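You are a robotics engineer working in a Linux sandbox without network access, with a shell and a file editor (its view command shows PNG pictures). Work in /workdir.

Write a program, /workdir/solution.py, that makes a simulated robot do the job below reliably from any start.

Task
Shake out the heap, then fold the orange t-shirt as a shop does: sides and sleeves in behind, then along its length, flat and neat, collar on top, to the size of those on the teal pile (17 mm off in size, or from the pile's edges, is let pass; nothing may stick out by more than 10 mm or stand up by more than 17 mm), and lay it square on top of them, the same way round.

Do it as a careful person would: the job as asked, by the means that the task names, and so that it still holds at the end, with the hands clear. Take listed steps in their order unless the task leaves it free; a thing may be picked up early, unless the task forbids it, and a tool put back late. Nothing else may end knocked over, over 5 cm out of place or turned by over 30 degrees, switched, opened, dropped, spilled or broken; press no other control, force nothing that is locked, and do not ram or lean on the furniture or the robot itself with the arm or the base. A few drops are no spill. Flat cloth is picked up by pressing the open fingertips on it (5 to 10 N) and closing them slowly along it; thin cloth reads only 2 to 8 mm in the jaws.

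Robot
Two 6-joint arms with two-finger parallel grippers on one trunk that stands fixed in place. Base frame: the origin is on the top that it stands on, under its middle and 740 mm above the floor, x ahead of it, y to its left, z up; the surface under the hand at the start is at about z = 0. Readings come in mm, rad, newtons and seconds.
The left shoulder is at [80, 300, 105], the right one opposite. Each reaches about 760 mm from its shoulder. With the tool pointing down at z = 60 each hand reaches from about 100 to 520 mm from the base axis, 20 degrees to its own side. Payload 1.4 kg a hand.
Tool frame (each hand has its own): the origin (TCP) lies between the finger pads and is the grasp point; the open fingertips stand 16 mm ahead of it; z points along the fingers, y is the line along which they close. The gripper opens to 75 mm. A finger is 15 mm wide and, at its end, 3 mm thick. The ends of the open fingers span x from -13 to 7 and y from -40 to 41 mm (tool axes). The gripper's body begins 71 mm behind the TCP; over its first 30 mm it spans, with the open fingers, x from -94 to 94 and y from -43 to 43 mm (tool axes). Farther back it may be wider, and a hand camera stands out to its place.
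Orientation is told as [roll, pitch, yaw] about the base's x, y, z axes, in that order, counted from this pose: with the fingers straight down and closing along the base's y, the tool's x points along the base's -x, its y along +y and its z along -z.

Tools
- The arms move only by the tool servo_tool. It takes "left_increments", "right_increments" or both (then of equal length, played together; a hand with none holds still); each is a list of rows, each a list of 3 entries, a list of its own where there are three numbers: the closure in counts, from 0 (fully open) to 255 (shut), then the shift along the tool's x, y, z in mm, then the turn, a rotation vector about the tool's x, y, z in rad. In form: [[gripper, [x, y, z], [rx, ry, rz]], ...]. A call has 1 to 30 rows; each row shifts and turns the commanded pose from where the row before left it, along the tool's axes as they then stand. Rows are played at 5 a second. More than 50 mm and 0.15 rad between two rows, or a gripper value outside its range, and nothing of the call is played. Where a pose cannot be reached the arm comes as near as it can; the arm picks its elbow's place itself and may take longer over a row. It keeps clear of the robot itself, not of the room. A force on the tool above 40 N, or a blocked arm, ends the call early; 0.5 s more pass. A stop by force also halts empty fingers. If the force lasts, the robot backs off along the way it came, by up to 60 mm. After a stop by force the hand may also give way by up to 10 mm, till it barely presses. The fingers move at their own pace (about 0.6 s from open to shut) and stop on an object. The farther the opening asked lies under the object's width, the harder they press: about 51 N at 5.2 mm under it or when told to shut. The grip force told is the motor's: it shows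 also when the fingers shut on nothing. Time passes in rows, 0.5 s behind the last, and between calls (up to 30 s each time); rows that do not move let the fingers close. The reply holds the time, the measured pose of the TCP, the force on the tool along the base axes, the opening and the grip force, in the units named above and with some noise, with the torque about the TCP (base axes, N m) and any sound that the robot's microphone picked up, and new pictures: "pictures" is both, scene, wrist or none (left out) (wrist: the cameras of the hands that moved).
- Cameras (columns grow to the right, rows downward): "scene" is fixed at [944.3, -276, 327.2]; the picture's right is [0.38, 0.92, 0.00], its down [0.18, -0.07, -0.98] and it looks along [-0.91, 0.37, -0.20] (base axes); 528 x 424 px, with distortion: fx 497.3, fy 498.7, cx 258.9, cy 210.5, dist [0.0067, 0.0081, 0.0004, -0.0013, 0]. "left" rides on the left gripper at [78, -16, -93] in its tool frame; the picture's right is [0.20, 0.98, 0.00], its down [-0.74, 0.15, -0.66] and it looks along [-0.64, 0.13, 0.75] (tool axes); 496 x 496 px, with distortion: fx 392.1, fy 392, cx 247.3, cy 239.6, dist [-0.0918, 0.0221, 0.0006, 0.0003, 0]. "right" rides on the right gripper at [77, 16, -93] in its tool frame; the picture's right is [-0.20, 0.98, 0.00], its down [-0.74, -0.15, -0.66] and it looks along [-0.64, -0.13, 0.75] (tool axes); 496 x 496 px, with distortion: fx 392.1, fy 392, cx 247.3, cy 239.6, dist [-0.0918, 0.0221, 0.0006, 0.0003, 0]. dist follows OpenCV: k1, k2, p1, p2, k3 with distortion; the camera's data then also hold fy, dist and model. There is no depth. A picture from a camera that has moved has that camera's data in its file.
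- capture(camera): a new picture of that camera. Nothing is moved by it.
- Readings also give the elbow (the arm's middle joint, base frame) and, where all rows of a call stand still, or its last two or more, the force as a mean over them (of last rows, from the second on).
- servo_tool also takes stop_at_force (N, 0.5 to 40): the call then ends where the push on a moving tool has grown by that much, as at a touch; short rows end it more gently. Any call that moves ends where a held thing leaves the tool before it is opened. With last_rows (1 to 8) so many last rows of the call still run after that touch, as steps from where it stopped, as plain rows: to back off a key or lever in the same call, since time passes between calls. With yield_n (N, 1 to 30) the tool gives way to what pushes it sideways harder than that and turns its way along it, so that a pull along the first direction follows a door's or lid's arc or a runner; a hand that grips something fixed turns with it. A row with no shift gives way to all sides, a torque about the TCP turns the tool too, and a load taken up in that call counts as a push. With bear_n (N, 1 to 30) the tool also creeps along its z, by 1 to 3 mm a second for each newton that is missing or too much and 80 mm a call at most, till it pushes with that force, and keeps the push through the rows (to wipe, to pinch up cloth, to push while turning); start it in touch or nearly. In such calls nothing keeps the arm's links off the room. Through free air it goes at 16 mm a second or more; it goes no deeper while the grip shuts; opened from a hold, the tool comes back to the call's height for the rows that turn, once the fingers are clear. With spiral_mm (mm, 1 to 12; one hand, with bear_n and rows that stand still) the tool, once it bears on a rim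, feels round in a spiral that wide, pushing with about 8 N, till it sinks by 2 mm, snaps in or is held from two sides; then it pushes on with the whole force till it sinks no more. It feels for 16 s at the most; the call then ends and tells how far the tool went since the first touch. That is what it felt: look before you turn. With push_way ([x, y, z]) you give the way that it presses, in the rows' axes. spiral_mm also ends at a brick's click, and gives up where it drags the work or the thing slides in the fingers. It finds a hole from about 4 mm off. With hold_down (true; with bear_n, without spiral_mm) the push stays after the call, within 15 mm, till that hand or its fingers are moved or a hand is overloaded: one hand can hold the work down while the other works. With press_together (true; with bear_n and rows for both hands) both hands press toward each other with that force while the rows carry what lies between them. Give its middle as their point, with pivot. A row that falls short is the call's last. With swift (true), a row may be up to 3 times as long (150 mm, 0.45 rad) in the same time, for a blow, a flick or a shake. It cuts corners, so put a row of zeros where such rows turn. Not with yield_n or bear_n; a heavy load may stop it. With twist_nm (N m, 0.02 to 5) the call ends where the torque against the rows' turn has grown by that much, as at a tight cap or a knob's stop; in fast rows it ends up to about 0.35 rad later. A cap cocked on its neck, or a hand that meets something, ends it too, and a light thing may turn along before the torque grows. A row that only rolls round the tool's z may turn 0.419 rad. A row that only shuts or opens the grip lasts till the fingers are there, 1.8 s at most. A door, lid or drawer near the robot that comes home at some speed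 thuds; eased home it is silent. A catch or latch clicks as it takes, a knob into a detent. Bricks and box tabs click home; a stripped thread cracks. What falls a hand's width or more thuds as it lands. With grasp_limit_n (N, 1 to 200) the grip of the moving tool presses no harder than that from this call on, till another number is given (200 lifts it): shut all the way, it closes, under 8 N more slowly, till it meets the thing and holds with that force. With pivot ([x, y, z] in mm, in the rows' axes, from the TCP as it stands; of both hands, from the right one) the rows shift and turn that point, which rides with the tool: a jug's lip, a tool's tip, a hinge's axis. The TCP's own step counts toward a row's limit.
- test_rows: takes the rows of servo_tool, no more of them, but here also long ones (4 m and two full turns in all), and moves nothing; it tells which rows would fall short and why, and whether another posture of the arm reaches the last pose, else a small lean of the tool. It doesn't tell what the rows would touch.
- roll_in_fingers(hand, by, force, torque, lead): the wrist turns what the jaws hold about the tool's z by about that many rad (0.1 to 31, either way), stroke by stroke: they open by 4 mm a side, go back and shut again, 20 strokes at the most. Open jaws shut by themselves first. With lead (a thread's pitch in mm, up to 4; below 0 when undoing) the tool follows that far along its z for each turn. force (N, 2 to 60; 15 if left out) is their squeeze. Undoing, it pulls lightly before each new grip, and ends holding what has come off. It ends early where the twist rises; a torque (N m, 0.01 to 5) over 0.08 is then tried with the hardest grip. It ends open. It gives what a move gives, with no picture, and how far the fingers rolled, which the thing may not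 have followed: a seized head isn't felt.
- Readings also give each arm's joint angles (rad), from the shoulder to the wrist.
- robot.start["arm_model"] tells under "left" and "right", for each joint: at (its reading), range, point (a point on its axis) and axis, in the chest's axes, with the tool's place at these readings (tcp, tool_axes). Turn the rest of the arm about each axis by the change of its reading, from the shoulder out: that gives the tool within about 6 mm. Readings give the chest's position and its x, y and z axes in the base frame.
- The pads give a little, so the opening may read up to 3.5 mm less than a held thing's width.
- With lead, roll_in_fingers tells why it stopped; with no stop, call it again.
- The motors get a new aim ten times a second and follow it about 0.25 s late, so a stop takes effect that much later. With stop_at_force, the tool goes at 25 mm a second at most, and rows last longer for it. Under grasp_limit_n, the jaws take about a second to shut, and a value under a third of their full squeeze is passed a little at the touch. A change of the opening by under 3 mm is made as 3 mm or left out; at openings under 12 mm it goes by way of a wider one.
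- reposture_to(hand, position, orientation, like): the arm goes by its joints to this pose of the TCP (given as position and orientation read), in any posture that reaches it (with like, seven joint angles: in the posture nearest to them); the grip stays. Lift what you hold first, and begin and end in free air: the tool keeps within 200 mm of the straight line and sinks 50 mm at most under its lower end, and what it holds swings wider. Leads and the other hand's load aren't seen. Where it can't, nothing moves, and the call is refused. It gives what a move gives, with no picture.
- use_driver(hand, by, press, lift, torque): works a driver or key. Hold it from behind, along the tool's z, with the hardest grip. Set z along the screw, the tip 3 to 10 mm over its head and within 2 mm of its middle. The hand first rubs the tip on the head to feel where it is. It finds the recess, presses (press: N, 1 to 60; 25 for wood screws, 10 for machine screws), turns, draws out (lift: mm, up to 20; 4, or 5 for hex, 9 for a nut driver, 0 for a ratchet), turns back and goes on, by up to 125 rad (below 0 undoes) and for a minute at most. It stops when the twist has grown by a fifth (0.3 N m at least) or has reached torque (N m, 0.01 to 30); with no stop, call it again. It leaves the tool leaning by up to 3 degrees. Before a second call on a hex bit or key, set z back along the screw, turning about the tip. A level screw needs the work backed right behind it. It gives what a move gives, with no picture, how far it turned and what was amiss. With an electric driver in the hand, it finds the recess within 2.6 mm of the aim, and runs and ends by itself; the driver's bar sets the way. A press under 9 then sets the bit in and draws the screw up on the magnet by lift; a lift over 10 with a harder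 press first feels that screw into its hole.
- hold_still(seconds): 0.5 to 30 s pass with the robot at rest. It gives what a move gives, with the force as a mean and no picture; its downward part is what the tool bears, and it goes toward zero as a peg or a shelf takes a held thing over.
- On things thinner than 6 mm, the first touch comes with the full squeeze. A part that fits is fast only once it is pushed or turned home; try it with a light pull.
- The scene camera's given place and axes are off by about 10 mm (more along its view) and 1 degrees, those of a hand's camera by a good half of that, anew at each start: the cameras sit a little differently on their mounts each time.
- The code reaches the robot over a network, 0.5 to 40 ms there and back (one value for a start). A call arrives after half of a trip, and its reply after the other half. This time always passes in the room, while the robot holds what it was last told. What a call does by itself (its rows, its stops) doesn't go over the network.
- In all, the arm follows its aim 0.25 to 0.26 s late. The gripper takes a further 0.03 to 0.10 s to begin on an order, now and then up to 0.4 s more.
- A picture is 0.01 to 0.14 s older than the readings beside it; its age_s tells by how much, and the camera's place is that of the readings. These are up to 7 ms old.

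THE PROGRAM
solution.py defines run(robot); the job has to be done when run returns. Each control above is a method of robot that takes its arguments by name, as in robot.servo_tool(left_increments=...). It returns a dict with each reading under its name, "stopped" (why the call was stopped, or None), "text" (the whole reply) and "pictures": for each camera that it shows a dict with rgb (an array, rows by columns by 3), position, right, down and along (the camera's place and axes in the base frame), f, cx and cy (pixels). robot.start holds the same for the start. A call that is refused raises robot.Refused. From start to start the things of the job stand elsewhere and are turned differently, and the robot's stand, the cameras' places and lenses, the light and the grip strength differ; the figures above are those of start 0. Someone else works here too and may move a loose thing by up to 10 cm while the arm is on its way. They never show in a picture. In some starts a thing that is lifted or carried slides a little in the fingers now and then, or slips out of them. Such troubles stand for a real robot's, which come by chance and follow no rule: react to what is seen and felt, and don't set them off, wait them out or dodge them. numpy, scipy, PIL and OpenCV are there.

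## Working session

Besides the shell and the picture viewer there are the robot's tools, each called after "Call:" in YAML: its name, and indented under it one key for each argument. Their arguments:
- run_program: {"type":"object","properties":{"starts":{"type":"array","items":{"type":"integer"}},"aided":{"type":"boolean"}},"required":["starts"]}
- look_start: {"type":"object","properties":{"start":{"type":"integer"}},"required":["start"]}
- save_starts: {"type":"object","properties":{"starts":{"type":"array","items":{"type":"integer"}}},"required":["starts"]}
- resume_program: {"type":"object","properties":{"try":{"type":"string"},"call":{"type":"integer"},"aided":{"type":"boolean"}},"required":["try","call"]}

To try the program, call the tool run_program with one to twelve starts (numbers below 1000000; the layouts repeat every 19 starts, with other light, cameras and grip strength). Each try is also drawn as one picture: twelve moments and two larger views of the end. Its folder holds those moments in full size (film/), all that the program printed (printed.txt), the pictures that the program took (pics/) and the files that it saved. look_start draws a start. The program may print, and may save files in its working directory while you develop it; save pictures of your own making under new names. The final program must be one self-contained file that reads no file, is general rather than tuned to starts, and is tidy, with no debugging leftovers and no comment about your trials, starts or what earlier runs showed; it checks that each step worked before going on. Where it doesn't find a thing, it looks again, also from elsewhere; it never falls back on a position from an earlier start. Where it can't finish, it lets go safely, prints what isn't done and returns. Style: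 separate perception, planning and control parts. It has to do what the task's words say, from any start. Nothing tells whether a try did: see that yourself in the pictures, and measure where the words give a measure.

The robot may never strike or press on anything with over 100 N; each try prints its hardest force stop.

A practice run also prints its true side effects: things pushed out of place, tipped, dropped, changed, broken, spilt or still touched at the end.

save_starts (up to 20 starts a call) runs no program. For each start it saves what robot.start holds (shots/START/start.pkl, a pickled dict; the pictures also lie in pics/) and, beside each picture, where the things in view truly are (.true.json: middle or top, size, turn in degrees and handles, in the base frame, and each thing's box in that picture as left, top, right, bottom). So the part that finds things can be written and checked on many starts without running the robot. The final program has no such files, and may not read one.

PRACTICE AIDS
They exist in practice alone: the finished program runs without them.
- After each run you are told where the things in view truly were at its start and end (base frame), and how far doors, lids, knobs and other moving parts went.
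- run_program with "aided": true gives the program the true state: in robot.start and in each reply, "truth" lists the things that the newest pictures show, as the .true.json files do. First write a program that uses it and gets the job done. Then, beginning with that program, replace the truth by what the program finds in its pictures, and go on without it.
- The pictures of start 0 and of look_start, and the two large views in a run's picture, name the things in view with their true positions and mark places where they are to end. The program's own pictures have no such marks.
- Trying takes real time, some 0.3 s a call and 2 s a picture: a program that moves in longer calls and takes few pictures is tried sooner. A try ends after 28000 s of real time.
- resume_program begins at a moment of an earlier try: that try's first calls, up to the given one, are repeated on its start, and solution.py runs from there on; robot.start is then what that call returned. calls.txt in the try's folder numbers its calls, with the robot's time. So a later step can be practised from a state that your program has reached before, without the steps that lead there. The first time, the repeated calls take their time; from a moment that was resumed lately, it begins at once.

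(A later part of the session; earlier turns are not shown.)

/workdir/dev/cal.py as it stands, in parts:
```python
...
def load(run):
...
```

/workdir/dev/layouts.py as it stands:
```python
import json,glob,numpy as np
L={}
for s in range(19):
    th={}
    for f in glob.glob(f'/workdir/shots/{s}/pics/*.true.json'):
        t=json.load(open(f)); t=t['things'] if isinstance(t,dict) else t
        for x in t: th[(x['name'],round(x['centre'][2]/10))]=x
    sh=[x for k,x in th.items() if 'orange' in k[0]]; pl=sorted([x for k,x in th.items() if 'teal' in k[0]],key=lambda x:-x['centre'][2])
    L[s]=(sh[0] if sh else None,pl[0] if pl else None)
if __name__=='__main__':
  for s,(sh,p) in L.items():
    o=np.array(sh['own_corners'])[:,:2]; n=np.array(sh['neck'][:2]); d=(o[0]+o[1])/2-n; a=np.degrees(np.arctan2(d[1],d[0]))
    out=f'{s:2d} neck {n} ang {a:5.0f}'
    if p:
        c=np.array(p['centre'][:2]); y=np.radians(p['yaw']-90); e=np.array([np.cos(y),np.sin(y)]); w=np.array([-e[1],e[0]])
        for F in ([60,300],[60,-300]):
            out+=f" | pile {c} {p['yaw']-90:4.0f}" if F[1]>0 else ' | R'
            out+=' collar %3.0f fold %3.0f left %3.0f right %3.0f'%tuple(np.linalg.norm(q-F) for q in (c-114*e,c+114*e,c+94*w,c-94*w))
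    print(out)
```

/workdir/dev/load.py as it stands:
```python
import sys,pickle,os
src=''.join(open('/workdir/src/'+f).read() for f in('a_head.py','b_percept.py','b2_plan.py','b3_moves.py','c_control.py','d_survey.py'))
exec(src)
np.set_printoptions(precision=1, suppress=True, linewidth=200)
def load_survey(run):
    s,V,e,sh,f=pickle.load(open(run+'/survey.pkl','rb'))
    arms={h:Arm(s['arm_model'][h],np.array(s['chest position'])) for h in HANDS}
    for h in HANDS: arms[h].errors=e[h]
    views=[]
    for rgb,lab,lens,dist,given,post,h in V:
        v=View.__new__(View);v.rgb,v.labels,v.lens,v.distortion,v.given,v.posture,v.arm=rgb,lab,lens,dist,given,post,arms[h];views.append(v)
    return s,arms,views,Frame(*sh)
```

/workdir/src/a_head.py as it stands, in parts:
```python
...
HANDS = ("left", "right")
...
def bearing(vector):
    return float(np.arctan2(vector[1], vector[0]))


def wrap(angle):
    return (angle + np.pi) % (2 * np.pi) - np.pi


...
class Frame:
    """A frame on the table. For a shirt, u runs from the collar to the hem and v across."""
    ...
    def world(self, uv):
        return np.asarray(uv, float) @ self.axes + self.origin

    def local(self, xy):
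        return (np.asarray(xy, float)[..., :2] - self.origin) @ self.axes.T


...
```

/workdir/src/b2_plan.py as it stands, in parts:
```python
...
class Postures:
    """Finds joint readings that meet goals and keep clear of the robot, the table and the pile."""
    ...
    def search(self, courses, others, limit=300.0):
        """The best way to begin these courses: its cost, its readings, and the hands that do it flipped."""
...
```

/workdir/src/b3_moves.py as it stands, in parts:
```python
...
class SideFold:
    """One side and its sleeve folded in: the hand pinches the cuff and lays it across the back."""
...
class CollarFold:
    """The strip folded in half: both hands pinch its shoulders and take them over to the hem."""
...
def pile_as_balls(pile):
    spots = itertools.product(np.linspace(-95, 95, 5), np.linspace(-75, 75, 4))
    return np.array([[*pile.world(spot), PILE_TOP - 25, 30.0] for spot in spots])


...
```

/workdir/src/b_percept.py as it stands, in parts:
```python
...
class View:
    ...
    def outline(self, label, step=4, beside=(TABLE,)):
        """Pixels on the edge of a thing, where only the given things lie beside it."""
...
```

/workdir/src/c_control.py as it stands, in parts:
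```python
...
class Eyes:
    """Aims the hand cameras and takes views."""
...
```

```bash
cd /workdir && ls runs/030_start17 runs/030_start17/pics | head -150; grep -v "^  \[" runs/030_start17/log.txt; python3 dev/layouts.py
```

```text
runs/030_start17:
calls.txt
film
film.png
laid.png
log.txt
m1.png
m2.png
packet.png
patted.png
pics
pile.png
printed.txt
solution.py
turned.png

runs/030_start17/pics:
000_left.json
000_left.png
000_right.json
000_right.png
000_scene.json
000_scene.png
002_left.json
002_left.png
003_left.json
003_left.png
005_left.json
005_left.png
006_left.json
006_left.png
007_left.json
007_left.png
010_right.json
010_right.png
020_right.json
020_right.png
021_right.json
021_right.png
031_right.json
031_right.png
032_right.json
032_right.png
035_left.json
035_left.png
045_left.json
045_left.png
046_left.json
046_left.png
056_left.json
056_left.png
057_left.json
057_left.png
063_left.json
063_left.png
063_right.json
063_right.png
063_scene.json
063_scene.png
064_left.json
064_left.png
064_right.json
064_right.png
064_scene.json
064_scene.png
065_left.json
065_left.png
065_right.json
065_right.png
065_scene.json
065_scene.png
068_left.json
068_left.png
068_right.json
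068_right.png
068_scene.json
068_scene.png
069_left.json
069_left.png
069_right.json
069_right.png
069_scene.json
069_scene.png
072_right.json
072_right.png
075_left.json
075_left.png
087_right.json
087_right.png
090_left.json
090_left.png
095_left.json
095_left.png
095_right.json
095_right.png
095_scene.json
095_scene.png
096_left.json
096_left.png
096_right.json
096_right.png
096_scene.json
096_scene.png
097_left.json
097_left.png
097_right.json
097_right.png
097_scene.json
097_scene.png
098_left.json
098_left.png
098_right.json
098_right.png
098_scene.json
098_scene.png
099_left.json
099_left.png
099_right.json
099_right.png
099_scene.json
099_scene.png
100_left.json
100_left.png
100_right.json
100_right.png
100_scene.json
100_scene.png
101_left.json
101_left.png
101_right.json
101_right.png
101_scene.json
101_scene.png
102_left.json
102_left.png
102_right.json
102_right.png
102_scene.json
102_scene.png
103_left.json
103_left.png
103_right.json
103_right.png
103_scene.json
103_scene.png
105_left.json
105_left.png
106_left.json
106_left.png
107_left.json
RESULT pile box u -119.0 109.0 v -90.0 102.0 rect [-5.  6.] [192. 228.] 0.0 sides [(-90, 96), (-90, 102), (-90, 102), (-90, 100), (-88, 97), (-88, 90)] ends [(-105, 104), (-111, 109), (-113, 106)]
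RESULT top box u -114.5 109.0 v -88.5 96.0 rect [-3.  4.] [184. 224.] 0.0 sides [(-88, 93), (-88, 94), (-88, 94), (-88, 94), (-85, 93), (-82, 88)] ends [(-101, 104), (-104, 109), (-99, 106)]
   plan cost 10.5 ['right']
RESULT fold -1 0.94 [-0.6 -0.8] 3.0 1.7
RESULT m1 [-82, -84, -84, -86, -88, -90, -94] [-86, -88, -88, -90, -92, -94, -96]
   plan cost 10.2 []
RESULT fold 1 0.86 [-0.4 -1.9] 4.3 2.3
RESULT m2 [88, 90, 90, 90, 92, 94, 94] [92, 94, 92, 92, 90, 90, 92]
STAGE1 at call 43
RESULT strip 436 180.0 shoulders -86.0 89.0
   plan cost 15.0 []
   low [[47.7, 94.4, 3.1, 36.0], [47.0, -96.8, 2.5, 36.0]] [np.float64(94.5), np.float64(94.5)]
RESULT nip [2.6, 3.0]
RESULT over [2.6, 2.6]
STAGE2 at call 52 [69.8  5.7] -0.0422924267335117
RESULT packet [528.  -18.6] 3.1 227 184.0
RESULT packet own [[40, -73, 7], [42, 72, 6], [71, -12, 5], [117, -55, 25]] neck [ 7. -4.] top 39.0 open 0.28 {}
RESULT turn 11 right 0.52 3.24
   plan cost 0.9 ['right']
STAGE3 at call 64
RESULT turned [221.   -3.4] -0.14 228 188.0
RESULT turned own [[43, -73, 6], [46, 68, 6], [76, -15, 5], [124, -57, 24]] neck [11. -2.] top 36.0 open 0.28 {}
RESULT slants [((0.8, 0.6), 12), ((0.0, 1.2), 1)]
   plan cost 5.0 []
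   low [[108.8, 75.5, 4.1, 54.1], [111.6, -77.0, 5.0, 54.5]] 94.0
   shut [[111.6, 72.1, 3.9, 7.6], [109.3, -73.3, 4.9, 7.3]]
RESULT scoop True [7.3, 6.9]
RESULT lifted own [[60, -70, 102], [62, 59, 111], [60, -13, 92], [123, -41, 136]] neck [24. -1.] top 158.0 open 0.21 {}
RESULT over own [[-42, -71, 109], [-54, 59, 114], [-47, -14, 100], [15, -42, 147]] neck [-87.  -8.] top 168.0 open 0.21 {}
RESULT end [[-4.8, 74.3, 59.1, 7.3], [-5.5, -75.3, 52.0, 6.9]] want -6 77.0 [7.3, 6.9]
RESULT laid own [[48, -72, 51], [46, 70, 50], [67, -11, 57], [125, -55, 62]] neck [19. -7.] top 82.0 open 0.26 {}
RESULT laid box u -117.5 103.0 v -96.0 114.0 rect [-7.  9.] [210. 220.] 0.0 sides [(-90, 111), (-94, 114), (-94, 114), (-94, 100), (-88, 96), (-90, 94)] ends [(-95, 98), (-101, 103), (-108, 100)]
RESULT patted own [[44, -68, 47], [44, 69, 50], [65, -11, 50], [123, -56, 60]] neck [15. -6.] top 74.0 open 0.27 {}
RESULT patted box u -122.0 107.5 v -93.0 111.0 rect [-7.  9.] [204. 230.] 0.0 sides [(-88, 108), (-91, 109), (-93, 111), (-91, 102), (-87, 96), (-91, 93)] ends [(-102, 104), (-104, 107), (-111, 107)]
 0 neck [88. 53.] ang   -12 | pile [335. 462.]  -14 collar 251 fold 408 left 391 right 262 | R collar 807 fold 830 left 904 right 717
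 1 neck [ 99. -95.] ang     3 | pile [360. 358.]  -18 collar 213 fold 409 left 361 right 273 | R collar 719 fold 745 left 817 right 630
 2 neck [ 85. -32.] ang     2 | pile [337. 416.]  -14 collar 220 fold 398 left 364 right 255 | R collar 762 fold 790 left 861 right 675
 3 neck [ 256. -502.] ang    45 | pile [250.  57.]   42 collar 336 fold 321 left 215 right 402 | R collar 300 fold 513 left 445 right 383
 4 neck [ 88. -35.] ang     1 | pile [257. 483.]  -19 collar 238 fold 338 left 355 right 191 | R collar 825 fold 806 left 901 right 714
 5 neck [74.  0.] ang     2 | pile [352. 366.]    2 collar 189 fold 412 left 330 right 297 | R collar 686 fold 783 left 813 right 644
 6 neck [ 94. -74.] ang     0 | pile [396. 424.]   -1 collar 255 fold 466 left 402 right 336 | R collar 759 fold 851 left 885 right 713
 7 neck [73. 37.] ang    -5 | pile [357. 452.]  -11 collar 254 fold 429 left 399 right 285 | R collar 796 fold 837 left 901 right 716
 8 neck [98. 29.] ang    -9 | pile [388. 449.]  -24 collar 297 fold 444 left 435 right 297 | R collar 826 fold 825 left 912 right 724
 9 neck [75. 24.] ang    -4 | pile [272. 439.]   35 collar 140 fold 367 left 268 right 273 | R collar 684 fold 860 left 831 right 713
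10 neck [  95. -104.] ang     9 | pile [302. 387.]  -27 collar 197 fold 345 left 332 right 199 | R collar 752 fold 722 left 822 right 635
11 neck [ 98. -86.] ang    -0 | pile [375. 354.]   20 collar 208 fold 432 left 317 right 349 | R collar 649 fold 811 left 794 right 664
12 neck [92. 14.] ang    -6 | pile [400. 511.]  -17 collar 336 fold 483 left 475 right 335 | R collar 875 fold 898 left 973 right 786
13 neck [102. -46.] ang    -5 | pile [292. 377.]  -12 collar 157 fold 348 left 303 right 213 | R collar 711 fold 738 left 809 right 622
14 neck [ 131. -165.] ang     3 | pile [386. 287.]    8 collar 215 fold 439 left 323 right 355 | R collar 610 fold 746 left 749 right 599
15 neck [ 83. -57.] ang     4 | pile [339. 419.]   32 collar 192 fold 416 left 303 right 331 | R collar 683 fold 865 left 831 right 719
16 neck [ 354. -511.] ang    58 | pile [219.  76.]   60 collar 338 fold 250 left 193 right 362 | R collar 295 fold 522 left 430 right 407
17 neck [79. -3.] ang     1 | pile [344. 417.]  -18 collar 232 fold 401 left 375 right 256 | R collar 772 fold 787 left 865 right 677
18 neck [ 343. -491.] ang    55 | pile [215.  96.]   41 collar 287 fold 273 left 163 right 350 | R collar 329 fold 529 left 476 right 391
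```

```bash
cd /workdir && tail -45 runs/030_start17/log.txt | cut -c1-220; cat dev/sheet.py dev/crop.py
```

```text
  [70] travel<begin       t=181.3 real=504 r aim[ 314.8 -114.5   96.6] off[ 4.4 -0.4 -0.5] z[ 16  93 -32] F[0.6 1.3 0.2] w=54.5 
  [71] move<descend       t=182.6 real=505 l aim[318.   84.4  36.6] off[ 2.  -1.   0.7] z[ 59 -75 -31] F[1.1 0.  1.4] w=54.1 
  [71] move<descend       t=182.6 real=505 r aim[ 314.8 -114.5   36.6] off[ 3.4 -0.5  0.5] z[ 13  94 -32] F[-1.1  0.4 -0.4] w=54.5 
  [72] move<scoop         t=185.2 real=515 l aim[343.8  49.8  23.3] off[ 0.1 -0.4  6.3] z[ 60 -73 -33] F[-1.   0.8  1.9] w=54.1 
  [72] move<scoop         t=185.2 real=515 r aim[316.7 -82.9  24.8] off[ 4.9 -2.9  5.9] z[ 15  93 -33] F[-0.1 -1.4  2.1] w=54.5 
   low [[108.8, 75.5, 4.1, 54.1], [111.6, -77.0, 5.0, 54.5]] 94.0
  [73] move<scoop         t=187.4 real=531 l aim[332.8  61.  -12.7] off[ 9.2 -9.7 19.9] z[ 67 -60 -43] F[-0.8  0.6  1.5] w=7.6 
  [73] move<scoop         t=187.4 real=531 r aim[313.1 -93.9  -6.1] off[ 6.1  4.9 14.2] z[ 25  86 -45] F[ 0.7 -1.   3.7] w=7.3 
   shut [[111.6, 72.1, 3.9, 7.6], [109.3, -73.3, 4.9, 7.3]]
  [74] move<glide         t=188.9 real=543 l aim[337.   59.   23.1] off[ 1.  -3.   0.4] z[ 61 -71 -35] F[ 0.4 -1.1 -0.7] w=7.3 
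  [74] move<glide         t=188.9 real=543 r aim[315.2 -93.9  23.1] off[ 0.3 -0.1 -0.3] z[ 17  92 -36] F[-1.4  0.6  0.9] w=6.9 
RESULT scoop True [7.3, 6.9]
  [75] move<glide         t=191.0 real=558 l aim[335.4  36.6  65. ] off[-1.6 -0.9 -5.2] z[ 58 -75 -32] F[-0.2  0.5 -1.1] w=7.3 
  [75] move<glide         t=191.0 real=558 r aim[320.6 -72.4  65. ] off[-1.7 -2.  -4.3] z[ 12  94 -32] F[ 0.4 -0.8 -0.5] w=6.9 
  [76] move<glide         t=193.0 real=572 l aim[335.4  36.6 150. ] off[-1.  -0.  -7.4] z[ 58 -75 -33] F[ 1.6 -0.6 -1.1] w=7.3 
  [76] move<glide         t=193.0 real=572 r aim[320.6 -72.4 150. ] off[-0.8 -1.  -6.4] z[ 13  94 -32] F[-0.9  0.2 -0.7] w=6.9 
RESULT lifted own [[60, -70, 102], [62, 59, 111], [60, -13, 92], [123, -41, 136]] neck [24. -1.] top 158.0 open 0.21 {}
  [77] move<glide         t=197.9 real=601 l aim[355.3 471.1 150. ] off[-0.9 -3.1 -2.6] z[ 62 -56 -55] F[-0.7 -2.3 -0.8] w=6.9 
  [77] move<glide         t=197.9 real=601 r aim[321.4 366.6 150. ] off[ 1.7 -2.7  0.6] z[ 29  89 -36] F[-1.5 -2.2 -0.1] w=6.9 
RESULT over own [[-42, -71, 109], [-54, 59, 114], [-47, -14, 100], [15, -42, 147]] neck [-87.  -8.] top 168.0 open 0.21 {}
  [78] move<glide         t=199.7 real=613 l aim[355.3 471.1 102. ] off[ 0.6 -2.1  4. ] z[ 57 -60 -57] F[-0.2  0.   0.4] w=6.9 
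  [78] move<glide         t=199.7 real=613 r aim[321.4 366.5 102. ] off[ 1.8 -1.1  4.9] z[ 29  89 -36] F[0.1 1.2 0.8] w=6.9 
  [79] move<glide         t=201.7 real=627 l aim[361.7 493.5  57.2] off[-0.3 -7.1  4. ] z[ 56 -61 -56] F[-0.5 -1.5  2.1] w=7.3 
  [79] move<glide         t=201.7 real=627 r aim[313.3 346.4  56.6] off[ 2.5  1.9 -1.3] z[ 29  89 -36] F[0.6 1.4 1. ] w=6.9 
RESULT end [[-4.8, 74.3, 59.1, 7.3], [-5.5, -75.3, 52.0, 6.9]] want -6 77.0 [7.3, 6.9]
  [80] move<slip_out      t=204.4 real=643 l aim[373.9 530.8 140.5] off[ 1.5 -1.7 -7.5] z[ 69 -52 -50] F[0.9 1.1 0.4] w=26.1 
  [80] move<slip_out      t=204.4 real=643 r aim[299.3 303.3 144.7] off[  0.8  -1.6 -12.6] z[ 29  88 -37] F[ 0.7 -0.2 -1.1] w=26.1 
  [81] travel<park        t=208.1 real=646 l aim[282.4 416.4 204.6] off[ 0.4 -0.9 -1.5] z[ 31  14 -94] F[-0.3  0.9  0. ] w=74.6 
  [81] travel<park        t=208.1 real=646 r aim[ 283.  -404.1  198.3] off[2.7 2.  0.9] z[ 25 -10 -96] F[-0.3  0.6 -0.7] w=74.6 
  [82] travel<look_from   t=210.8 real=648 l aim[288.2 386.3 244.2] off[2.8 0.7 0.5] z[ 49  -4 -87] F[ 0.1 -0.2 -0.4] w=74.6 
  [83] travel<look_from   t=212.3 real=650 l aim[406.8 278.8 277.7] off[-1.7 -3.4 -0.3] z[ 42 -28 -86] F[-1.6  0.1 -1.5] w=74.6 
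  [84] travel<look_from   t=213.7 real=652 l aim[468.4 462.3 278.4] off[-4.8 -3.2 -2.4] z[ 53  -7 -84] F[-1.3 -0.8 -0.7] w=74.6 
  [85] travel<look_from   t=215.2 real=653 l aim[249.8 522.8 277.9] off[1.4 2.1 2.9] z[ 48  21 -85] F[ 0.5 -0.5  1.1] w=74.6 
RESULT laid own [[48, -72, 51], [46, 70, 50], [67, -11, 57], [125, -55, 62]] neck [19. -7.] top 82.0 open 0.26 {}
RESULT laid box u -117.5 103.0 v -96.0 114.0 rect [-7.  9.] [210. 220.] 0.0 sides [(-90, 111), (-94, 114), (-94, 114), (-94, 100), (-88, 96), (-90, 94)] ends [(-95, 98), (-101, 103), (-108, 100)]
  [86] travel<pat         t=219.6 real=656 l aim[408.4 322.5 112. ] off[-1.7 -2.8  1.4] z[ 14   0 -99] F[-2.2  0.2  0. ] w=19.5 
  [89] pat<last           t=234.0 real=706 l aim[313.8 500.4 112. ] off[ 0.2 -1.  -7.6] z[   2    1 -100] F[-0.9 -0.1  0. ] w=19.5 
  [90] travel<look_from   t=236.5 real=709 l aim[288.2 386.3 244.2] off[1.8 0.4 0.1] z[ 49  -4 -87] F[1.4 0.6 0.9] w=74.9 
  [91] travel<look_from   t=238.1 real=711 l aim[406.8 278.8 277.7] off[-3.7 -4.6 -1.2] z[ 42 -28 -86] F[-0.9  0.2 -0.9] w=74.9 
  [92] travel<look_from   t=239.4 real=712 l aim[468.4 462.3 278.4] off[-0.2 -0.5 -0.5] z[ 53  -8 -84] F[-1.   0.3 -1.2] w=74.9 
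  [93] travel<look_from   t=241.0 real=714 l aim[249.8 522.8 277.9] off[0.8 6.8 0.4] z[ 48  22 -85] F[0.  0.7 1.1] w=74.9 
RESULT patted own [[44, -68, 47], [44, 69, 50], [65, -11, 50], [123, -56, 60]] neck [15. -6.] top 74.0 open 0.27 {}
RESULT patted box u -122.0 107.5 v -93.0 111.0 rect [-7.  9.] [204. 230.] 0.0 sides [(-88, 108), (-91, 109), (-93, 111), (-91, 102), (-87, 96), (-91, 93)] ends [(-102, 104), (-104, 107), (-111, 107)]
  [94] travel<park        t=245.3 real=717 l aim[282.4 416.4 204.6] off[ 0.4 -1.5  2.3] z[ 32  15 -94] F[-1.   0.2 -0.1] w=74.9 
  [94] travel<park        t=245.3 real=717 r aim[ 283.  -404.1  198.3] off[1.9 1.8 0.8] z[ 25 -10 -96] F[-0.8  0.6  1.4] w=74.6 
import sys,glob,os
from PIL import Image,ImageDraw
def sheet(files,out='/workdir/tmp.png',cols=4,w=400):
    ims=[Image.open(f).convert('RGB') for f in files]
    ims=[i.resize((w,int(i.height*w/i.width)),Image.LANCZOS) for i in ims]
    h=max(i.height for i in ims);rows=(len(ims)+cols-1)//cols
    W=Image.new('RGB',(w*min(cols,len(ims)),h*rows))
    for k,(i,f) in enumerate(zip(ims,files)):
        ImageDraw.Draw(i).text((3,3),os.path.basename(f)[:-4],fill=(255,255,0))
        W.paste(i,((k%cols)*w,(k//cols)*h))
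    W.save(out)
if __name__=='__main__':
    sheet(sys.argv[3:],cols=int(sys.argv[1]),w=int(sys.argv[2]))
import sys, cv2, numpy as np
# crop.py COLS SCALE files: crops round the orange
cols, S, fs = int(sys.argv[1]), float(sys.argv[2]), sys.argv[3:]
T = []
for f in fs:
    im = cv2.imread(f); b, g, r = im.astype(float).transpose(2, 0, 1)
    m = ((r - b) / (r + g + b + 15) > .26) & (r > 55); m = cv2.morphologyEx(m.astype(np.uint8), cv2.MORPH_OPEN, np.ones((3, 3)))
    y, x = np.nonzero(m); cy, cx = ((y.min() + y.max()) // 2, (x.min() + x.max()) // 2) if len(y) else (212, 264)
    W = 1880 // cols; H = int(W * .62)
    c = cv2.resize(cv2.getRectSubPix(im, (int(W / S), int(H / S)), (float(cx), float(cy))), (W, H), interpolation=cv2.INTER_CUBIC)
    cv2.putText(c, f.split('/')[1][-7:] + ' ' + f.split('/')[-1][:-4], (3, 14), 0, .5, (0, 255, 255)); T.append(c)
T += [T[0] * 0] * (-len(T) % cols)
cv2.imwrite('tmp.png', np.vstack([np.hstack(T[i:i + cols]) for i in range(0, len(T), cols)]))
```

```bash
cd /workdir && R=runs/030_start17; python3 dev/crop.py 4 2.0 $R/pics/09[5-9]_scene.png $R/pics/10[0-3]_scene.png; cp tmp.png tmp1.png; python3 dev/sheet.py 5 380 $R/packet.png $R/turned.png $R/pile.png $R/laid.png $R/patted.png $R/pics/101_left.png $R/pics/102_left.png $R/pics/103_left.png $R/pics/102_right.png $R/pics/103_right.png
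```

```text
(no output)
```

View /workdir/tmp1.png

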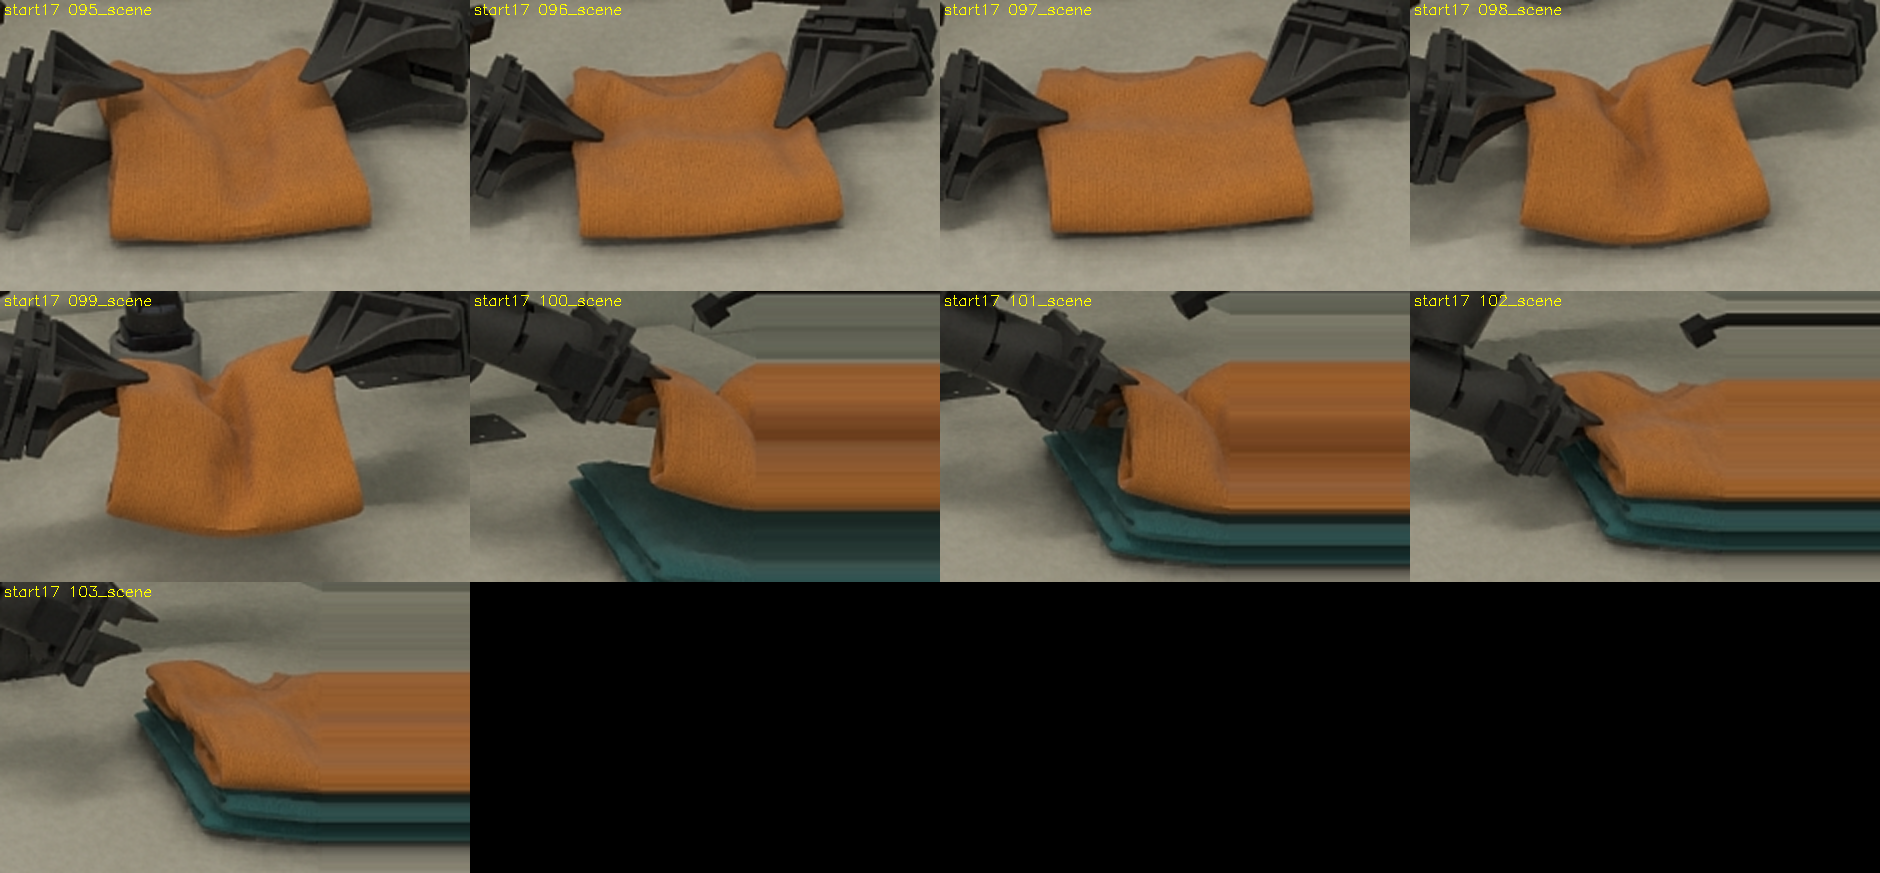

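View /workdir/tmp.png

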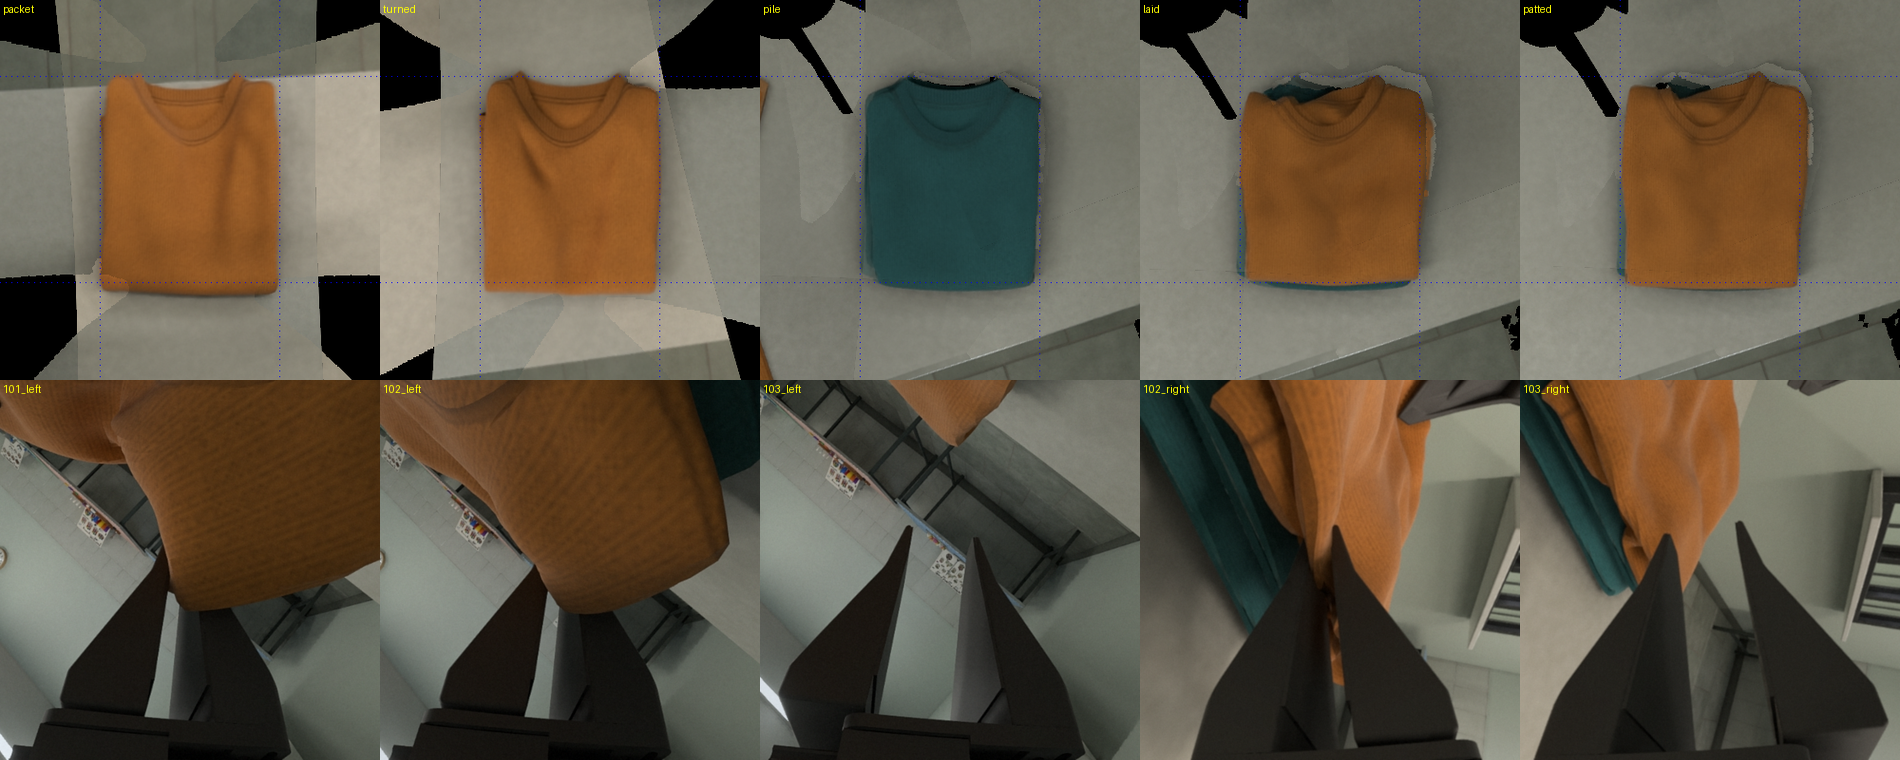

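```bash
cd /workdir && cat dev/p11.py dev/p12.py dev/layouts.py; ls cache shots/3 shots/3/pics; cat shots/3/pics/000_scene.true.json | head -c 2500
```

```text
exec(open('/workdir/dev/load.py').read())
import time
s,arms,views,shirt=load_survey('/workdir/runs/006_start12')
P=Postures(arms)
def cost(x,y,a,lean,toe,uc=48):
    f=Frame(np.array([x,y],float),a); f=Frame(f.world([-16.5,0]),a)
    J={}
    for h,s in SIDES.items():
        k=Jaws(f,s,uc,92,1,lean,np.pi,toe).opened(40); held=replace(k,z=24,v=72,opening=0)
        J[h]=[k,held]+collar_course(held,440,8)
    return P.search(goals_of(J),{})
for lean,toe in ((.4,0),(.4,-.2),(.25,0)):
  print('lean',lean,'toe',toe)
  for x in (75,100,125,150):
    t=time.time(); print(x,[[int(min(999,cost(x,y,a,lean,toe)[0])) for a in (-.15,0,.15)] for y in (-75,-50,-25,0)],round(time.time()-t,1))
exec(open('/workdir/dev/load.py').read()); exec(open('/workdir/dev/layouts.py').read().split("if __name__")[0])
import time
s,arms,views,shirt=load_survey('/workdir/runs/006_start12')
P=Postures(arms)
for k in (2,5,17,4,12):
    p=L[k][1]; pile=Frame(np.array(p['centre'][:2]),wrap(np.radians(p['yaw']-90))); P.obstacles=pile_as_balls(pile); t=time.time()
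    for opts in (list(itertools.product((-0.6, -0.3, 0.0, 0.3, 0.6, 0.8), (0.3, 0.6, 0.9, 1.2))), list(itertools.product((0., .3), (.1, .3, .6, .9, 1.2)))):
        Carry.SLANTS=opts
        sl={h:Carry.best_slant(P,h,pile) for h in HANDS}
        print(k,pile.origin,round(pile.angle,2),{h:(v[0],round(v[1])) for h,v in sl.items()},[round(min(999,P.search(Carry(Frame(Frame(np.array([x,y]),a).world([-112,0]),a),224,186,pile,{h:v[0] for h,v in sl.items()}).outline(),{})[0])) for x,y,a in ((330.,-20,-.1),(330.,-20,.1),(330.,-20,-.3),(360.,-50,0))],round(time.time()-t,1))
import json,glob,numpy as np
L={}
for s in range(19):
    th={}
    for f in glob.glob(f'/workdir/shots/{s}/pics/*.true.json'):
        t=json.load(open(f)); t=t['things'] if isinstance(t,dict) else t
        for x in t: th[(x['name'],round(x['centre'][2]/10))]=x
    sh=[x for k,x in th.items() if 'orange' in k[0]]; pl=sorted([x for k,x in th.items() if 'teal' in k[0]],key=lambda x:-x['centre'][2])
    L[s]=(sh[0] if sh else None,pl[0] if pl else None)
if __name__=='__main__':
  for s,(sh,p) in L.items():
    o=np.array(sh['own_corners'])[:,:2]; n=np.array(sh['neck'][:2]); d=(o[0]+o[1])/2-n; a=np.degrees(np.arctan2(d[1],d[0]))
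    out=f'{s:2d} neck {n} ang {a:5.0f}'
    if p:
        c=np.array(p['centre'][:2]); y=np.radians(p['yaw']-90); e=np.array([np.cos(y),np.sin(y)]); w=np.array([-e[1],e[0]])
        for F in ([60,300],[60,-300]):
            out+=f" | pile {c} {p['yaw']-90:4.0f}" if F[1]>0 else ' | R'
            out+=' collar %3.0f fold %3.0f left %3.0f right %3.0f'%tuple(np.linalg.norm(q-F) for q in (c-114*e,c+114*e,c+94*w,c-94*w))
    print(out)
cache:
1.pkl
12.pkl
13.pkl
14.pkl
16.pkl
17.pkl
2.pkl
21.pkl
24.pkl
3.pkl
4.pkl
5.pkl
6.pkl

shots/3:
pics
start.pkl

shots/3/pics:
000_left.json
000_left.png
000_left.true.json
000_right.json
000_right.png
000_right.true.json
000_scene.json
000_scene.png
000_scene.true.json
{"time_s": 0.0, "things": [{"name": "orange t-shirt", "centre": [399.0, -358.0, 2.0], "corners": [[680.0, -310.0, 2.0], [443.0, -76.0, 2.0], [138.0, -262.0, 3.0], [498.0, -617.0, 3.0]], "top_z": 10.0, "own_corners": [[443.0, -76.0, 2.0], [680.0, -310.0, 2.0], [498.0, -617.0, 3.0], [138.0, -262.0, 3.0]], "lies_open": 1.0, "neck": [256.0, -502.0, 2.0], "box": [-12, 285, 228, 365]}, {"name": "folded teal t-shirt", "centre": [250.0, 57.0, 31.0], "size": [189.0, 229.0, 21.0], "yaw": 132.0, "tilt": 0, "foot_top_z": [21.0, 42.0], "box": [264, 308, 401, 358]}, {"name": "folded teal t-shirt", "centre": [243.0, 50.0, 10.0], "size": [189.0, 229.0, 21.0], "yaw": 130.0, "tilt": 0, "foot_top_z": [-2.0, 22.0], "box": [262, 319, 392, 371]}]}
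```

```bash
cd /workdir && python3 dev/sheet.py 3 620 shots/3/pics/000_scene.png shots/16/pics/000_scene.png shots/18/pics/000_scene.png shots/14/pics/000_scene.png shots/12/pics/000_scene.png shots/9/pics/000_scene.png
```

```text
(no output)
```

View /workdir/tmp.png

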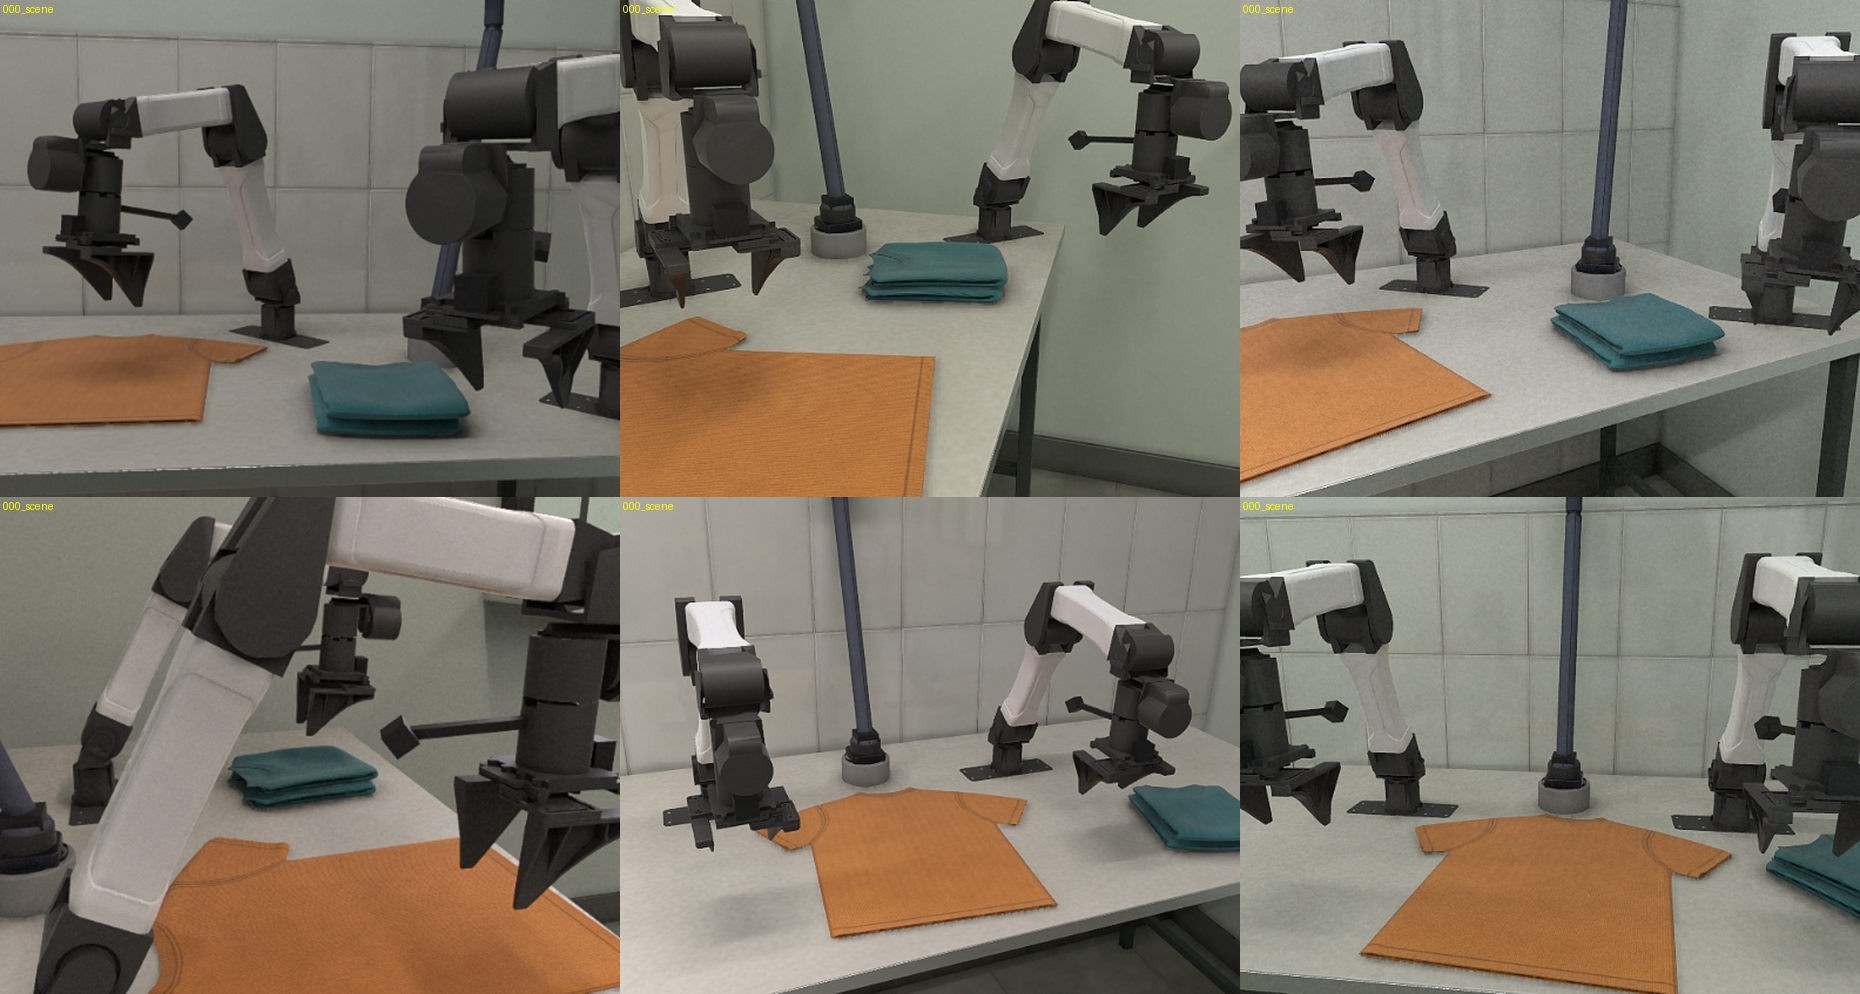

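```bash
cd /workdir && cat > dev/p14.py <<'EOF'
exec(open('/workdir/dev/load.py').read()); exec(open('/workdir/dev/layouts.py').read().split("if __name__")[0])
import time
s,arms,views,shirt=load_survey('/workdir/runs/006_start12')
P=Postures(arms)
def lay(k):
    sh,p=L[k]; o=np.array(sh['own_corners'])[:,:2]; n=np.array(sh['neck'][:2],float); d=(o[0]+o[1])/2-n
    return Frame(n,bearing(d)), Frame(np.array(p['centre'][:2]),wrap(np.radians(p['yaw']-90)))
park={h:Eyes.PARK for h in HANDS}
if __name__=='__main__':
  k=int(sys.argv[1]); sh,pile=lay(k); P.obstacles=pile_as_balls(pile)
  print(sh,pile)
  for side in (1,-1):
    for first in (True,False):
      print('side',side,first,[round(min(999,P.search({h:SideFold(side,first).outline(sh)},park)[0])) for h in HANDS])
  pp=pile.world(list(itertools.product(np.linspace(-115,115,9),np.linspace(-95,95,9))))
  for a in (-.3,0,.3,.6,.9,1.2):
    print('angle',a); t=time.time()
    for y in range(-50,-451,-50):
      row=[]
      for x in range(50,451,50):
        f=Frame(np.array([x,y],float),a); c=f.world([[0,90],[0,-90],[436,90],[436,-90]]); q=f.local(pp)
        if c.sum(1).max()>560: row.append('  E'); continue
        if ((abs(q[:,1])<110)&(abs(q[:,0]-218)<235)).any(): row.append('  P'); continue
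        row.append('%3d'%min(999,P.search(CollarFold(f,436,178).outline(),{})[0]))
      print('%4d'%y,' '.join(row))
    print(round(time.time()-t))
EOF
(python3 dev/p14.py 3 > /tmp/a3.txt &  python3 dev/p14.py 18 > /tmp/a18.txt; wait); paste /tmp/a3.txt /tmp/a18.txt | expand -t 50
```

```text
Frame(origin=array([ 256., -502.]), angle=0.7910937893585069) Frame(origin=array([250.,  57.]), angle=np.float64(0.7330382858376185))                 Frame(origin=array([ 343., -491.]), angle=0.9677980381883261) Frame(origin=array([215.,  96.]), angle=np.float64(0.715584993317675))
side 1 True [999, 999]                            side 1 True [999, 10]
side 1 False [999, 999]                           side 1 False [999, 10]
side -1 True [999, 4]                             side -1 True [999, 9]
side -1 False [999, 4]                            side -1 False [999, 9]
angle -0.3                                        angle -0.3
 -50   P   P   P   P   E   E   E   E   E           -50   P   P   P   P   E   E   E   E   E
-100   P   P   P   P   P   E   E   E   E          -100   P   P   P   P  39   E   E   E   E
-150   P   P   P   P   P 999   E   E   E          -150 999 141   P  72 100 999   E   E   E
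-200 999 999 121  83 999 999 999   E   E          -200 999 999 121  83 999 999 999   E   E
-250 999 217  77 999 999 999 999 999   E          -250 999 217  77 999 999 999 999 999   E
-300 999 146 999 999 999 999 999 999 999          -300 999 146 999 999 999 999 999 999 999
-350 999 999 999 999 999 999 999 999 999          -350 999 999 999 999 999 999 999 999 999
-400 999 999 999 999 999 999 999 999 999          -400 999 999 999 999 999 999 999 999 999
-450 999 999 999 999 999 999 999 999 999          -450 999 999 999 999 999 999 999 999 999
8                                                 10
angle 0                                           angle 0
 -50   P   E   E   E   E   E   E   E   E           -50   P   E   E   E   E   E   E   E   E
-100   P   P   E   E   E   E   E   E   E          -100   P   P   E   E   E   E   E   E   E
-150   P   P   P   E   E   E   E   E   E          -150   P   P   P   E   E   E   E   E   E
-200   P   P   P   P   E   E   E   E   E          -200 999 105  61  76   E   E   E   E   E
-250 999  64  58  75  90   E   E   E   E          -250 999  64  58  75  90   E   E   E   E
-300 999  80  57  73 199 999   E   E   E          -300 999  80  57  73 199 999   E   E   E
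-350 742 266  64 174 999 999 999   E   E          -350 742 266  64 174 999 999 999   E   E
-400 832 284 236 999 999 999 999 999   E          -400 832 284 236 999 999 999 999 999   E
-450 791 999 999 999 999 999 999 999 999          -450 791 999 999 999 999 999 999 999 999
9                                                 9
angle 0.3                                         angle 0.3
 -50   E   E   E   E   E   E   E   E   E           -50   E   E   E   E   E   E   E   E   E
-100   P   E   E   E   E   E   E   E   E          -100   P   E   E   E   E   E   E   E   E
-150   P   P   E   E   E   E   E   E   E          -150   P   P   E   E   E   E   E   E   E
-200   P   P   P   E   E   E   E   E   E          -200   P  98  64   E   E   E   E   E   E
-250   P  90  59  72   E   E   E   E   E          -250 999  96  59  72   E   E   E   E   E
-300 618 316  55  73 155   E   E   E   E          -300 618 316  55  73 155   E   E   E   E
-350 930 498  53  75  88 132   E   E   E          -350 930 498  53  75  88 132   E   E   E
-400 999 619  87  68  87 213 999   E   E          -400 999 619  87  68  87 213 999   E   E
-450 999 560 112 106 149 999 999 999   E          -450 999 560 112 106 149 999 999 999   E
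9                                                 10
angle 0.6                                         angle 0.6
 -50   E   E   E   E   E   E   E   E   E           -50   E   E   E   E   E   E   E   E   E
-100   E   E   E   E   E   E   E   E   E          -100   E   E   E   E   E   E   E   E   E
-150   P   E   E   E   E   E   E   E   E          -150   P   E   E   E   E   E   E   E   E
-200   P   P   E   E   E   E   E   E   E          -200   P   P   E   E   E   E   E   E   E
-250   P   P   P   E   E   E   E   E   E          -250   P 203  60   E   E   E   E   E   E
-300   P   P 102 140   E   E   E   E   E          -300 579 525 105 140   E   E   E   E   E
-350 910 760 288  61  95   E   E   E   E          -350 910 826 288  61  95   E   E   E   E
-400 999 869 388 122  97 146   E   E   E          -400 999 869 388 122  97 146   E   E   E
-450 999 864 307 105  79 116 123   E   E          -450 999 864 307 105  79 116 123   E   E
8                                                 9
angle 0.9                                         angle 0.9
 -50   E   E   E   E   E   E   E   E   E           -50   E   E   E   E   E   E   E   E   E
-100   E   E   E   E   E   E   E   E   E          -100   E   E   E   E   E   E   E   E   E
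-150   P   E   E   E   E   E   E   E   E          -150   P   E   E   E   E   E   E   E   E
-200   P   P   E   E   E   E   E   E   E          -200   P   P   E   E   E   E   E   E   E
-250   P   P   P   E   E   E   E   E   E          -250   P   P   P   E   E   E   E   E   E
-300   P   P   P   P   E   E   E   E   E          -300   P   P   P  69   E   E   E   E   E
-350   P   P   P   P  79   E   E   E   E          -350   P   P 577 132  79   E   E   E   E
-400   P   P   P 174 108 117   E   E   E          -400   P 999 613 174 108 117   E   E   E
-450   P   P 622 217 110 109 188   E   E          -450 999 999 622 217 110 109 188   E   E
3                                                 6
angle 1.2                                         angle 1.2
 -50   E   E   E   E   E   E   E   E   E           -50   E   E   E   E   E   E   E   E   E
-100   E   E   E   E   E   E   E   E   E          -100   E   E   E   E   E   E   E   E   E
-150   P   E   E   E   E   E   E   E   E          -150   P   E   E   E   E   E   E   E   E
-200   P   P   E   E   E   E   E   E   E          -200   P   P   E   E   E   E   E   E   E
-250   P   P   P   E   E   E   E   E   E          -250   P   P   P   E   E   E   E   E   E
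-300   P   P   P   P   E   E   E   E   E          -300   P   P   P   P   E   E   E   E   E
-350   P   P   P   P   P   E   E   E   E          -350   P   P   P   P   P   E   E   E   E
-400   P   P   P   P   P   P   E   E   E          -400   P   P   P   P 138 218   E   E   E
-450   P   P   P   P   P 133 125   E   E          -450   P   P   P 445 551 133 120   E   E
1                                                 2
```

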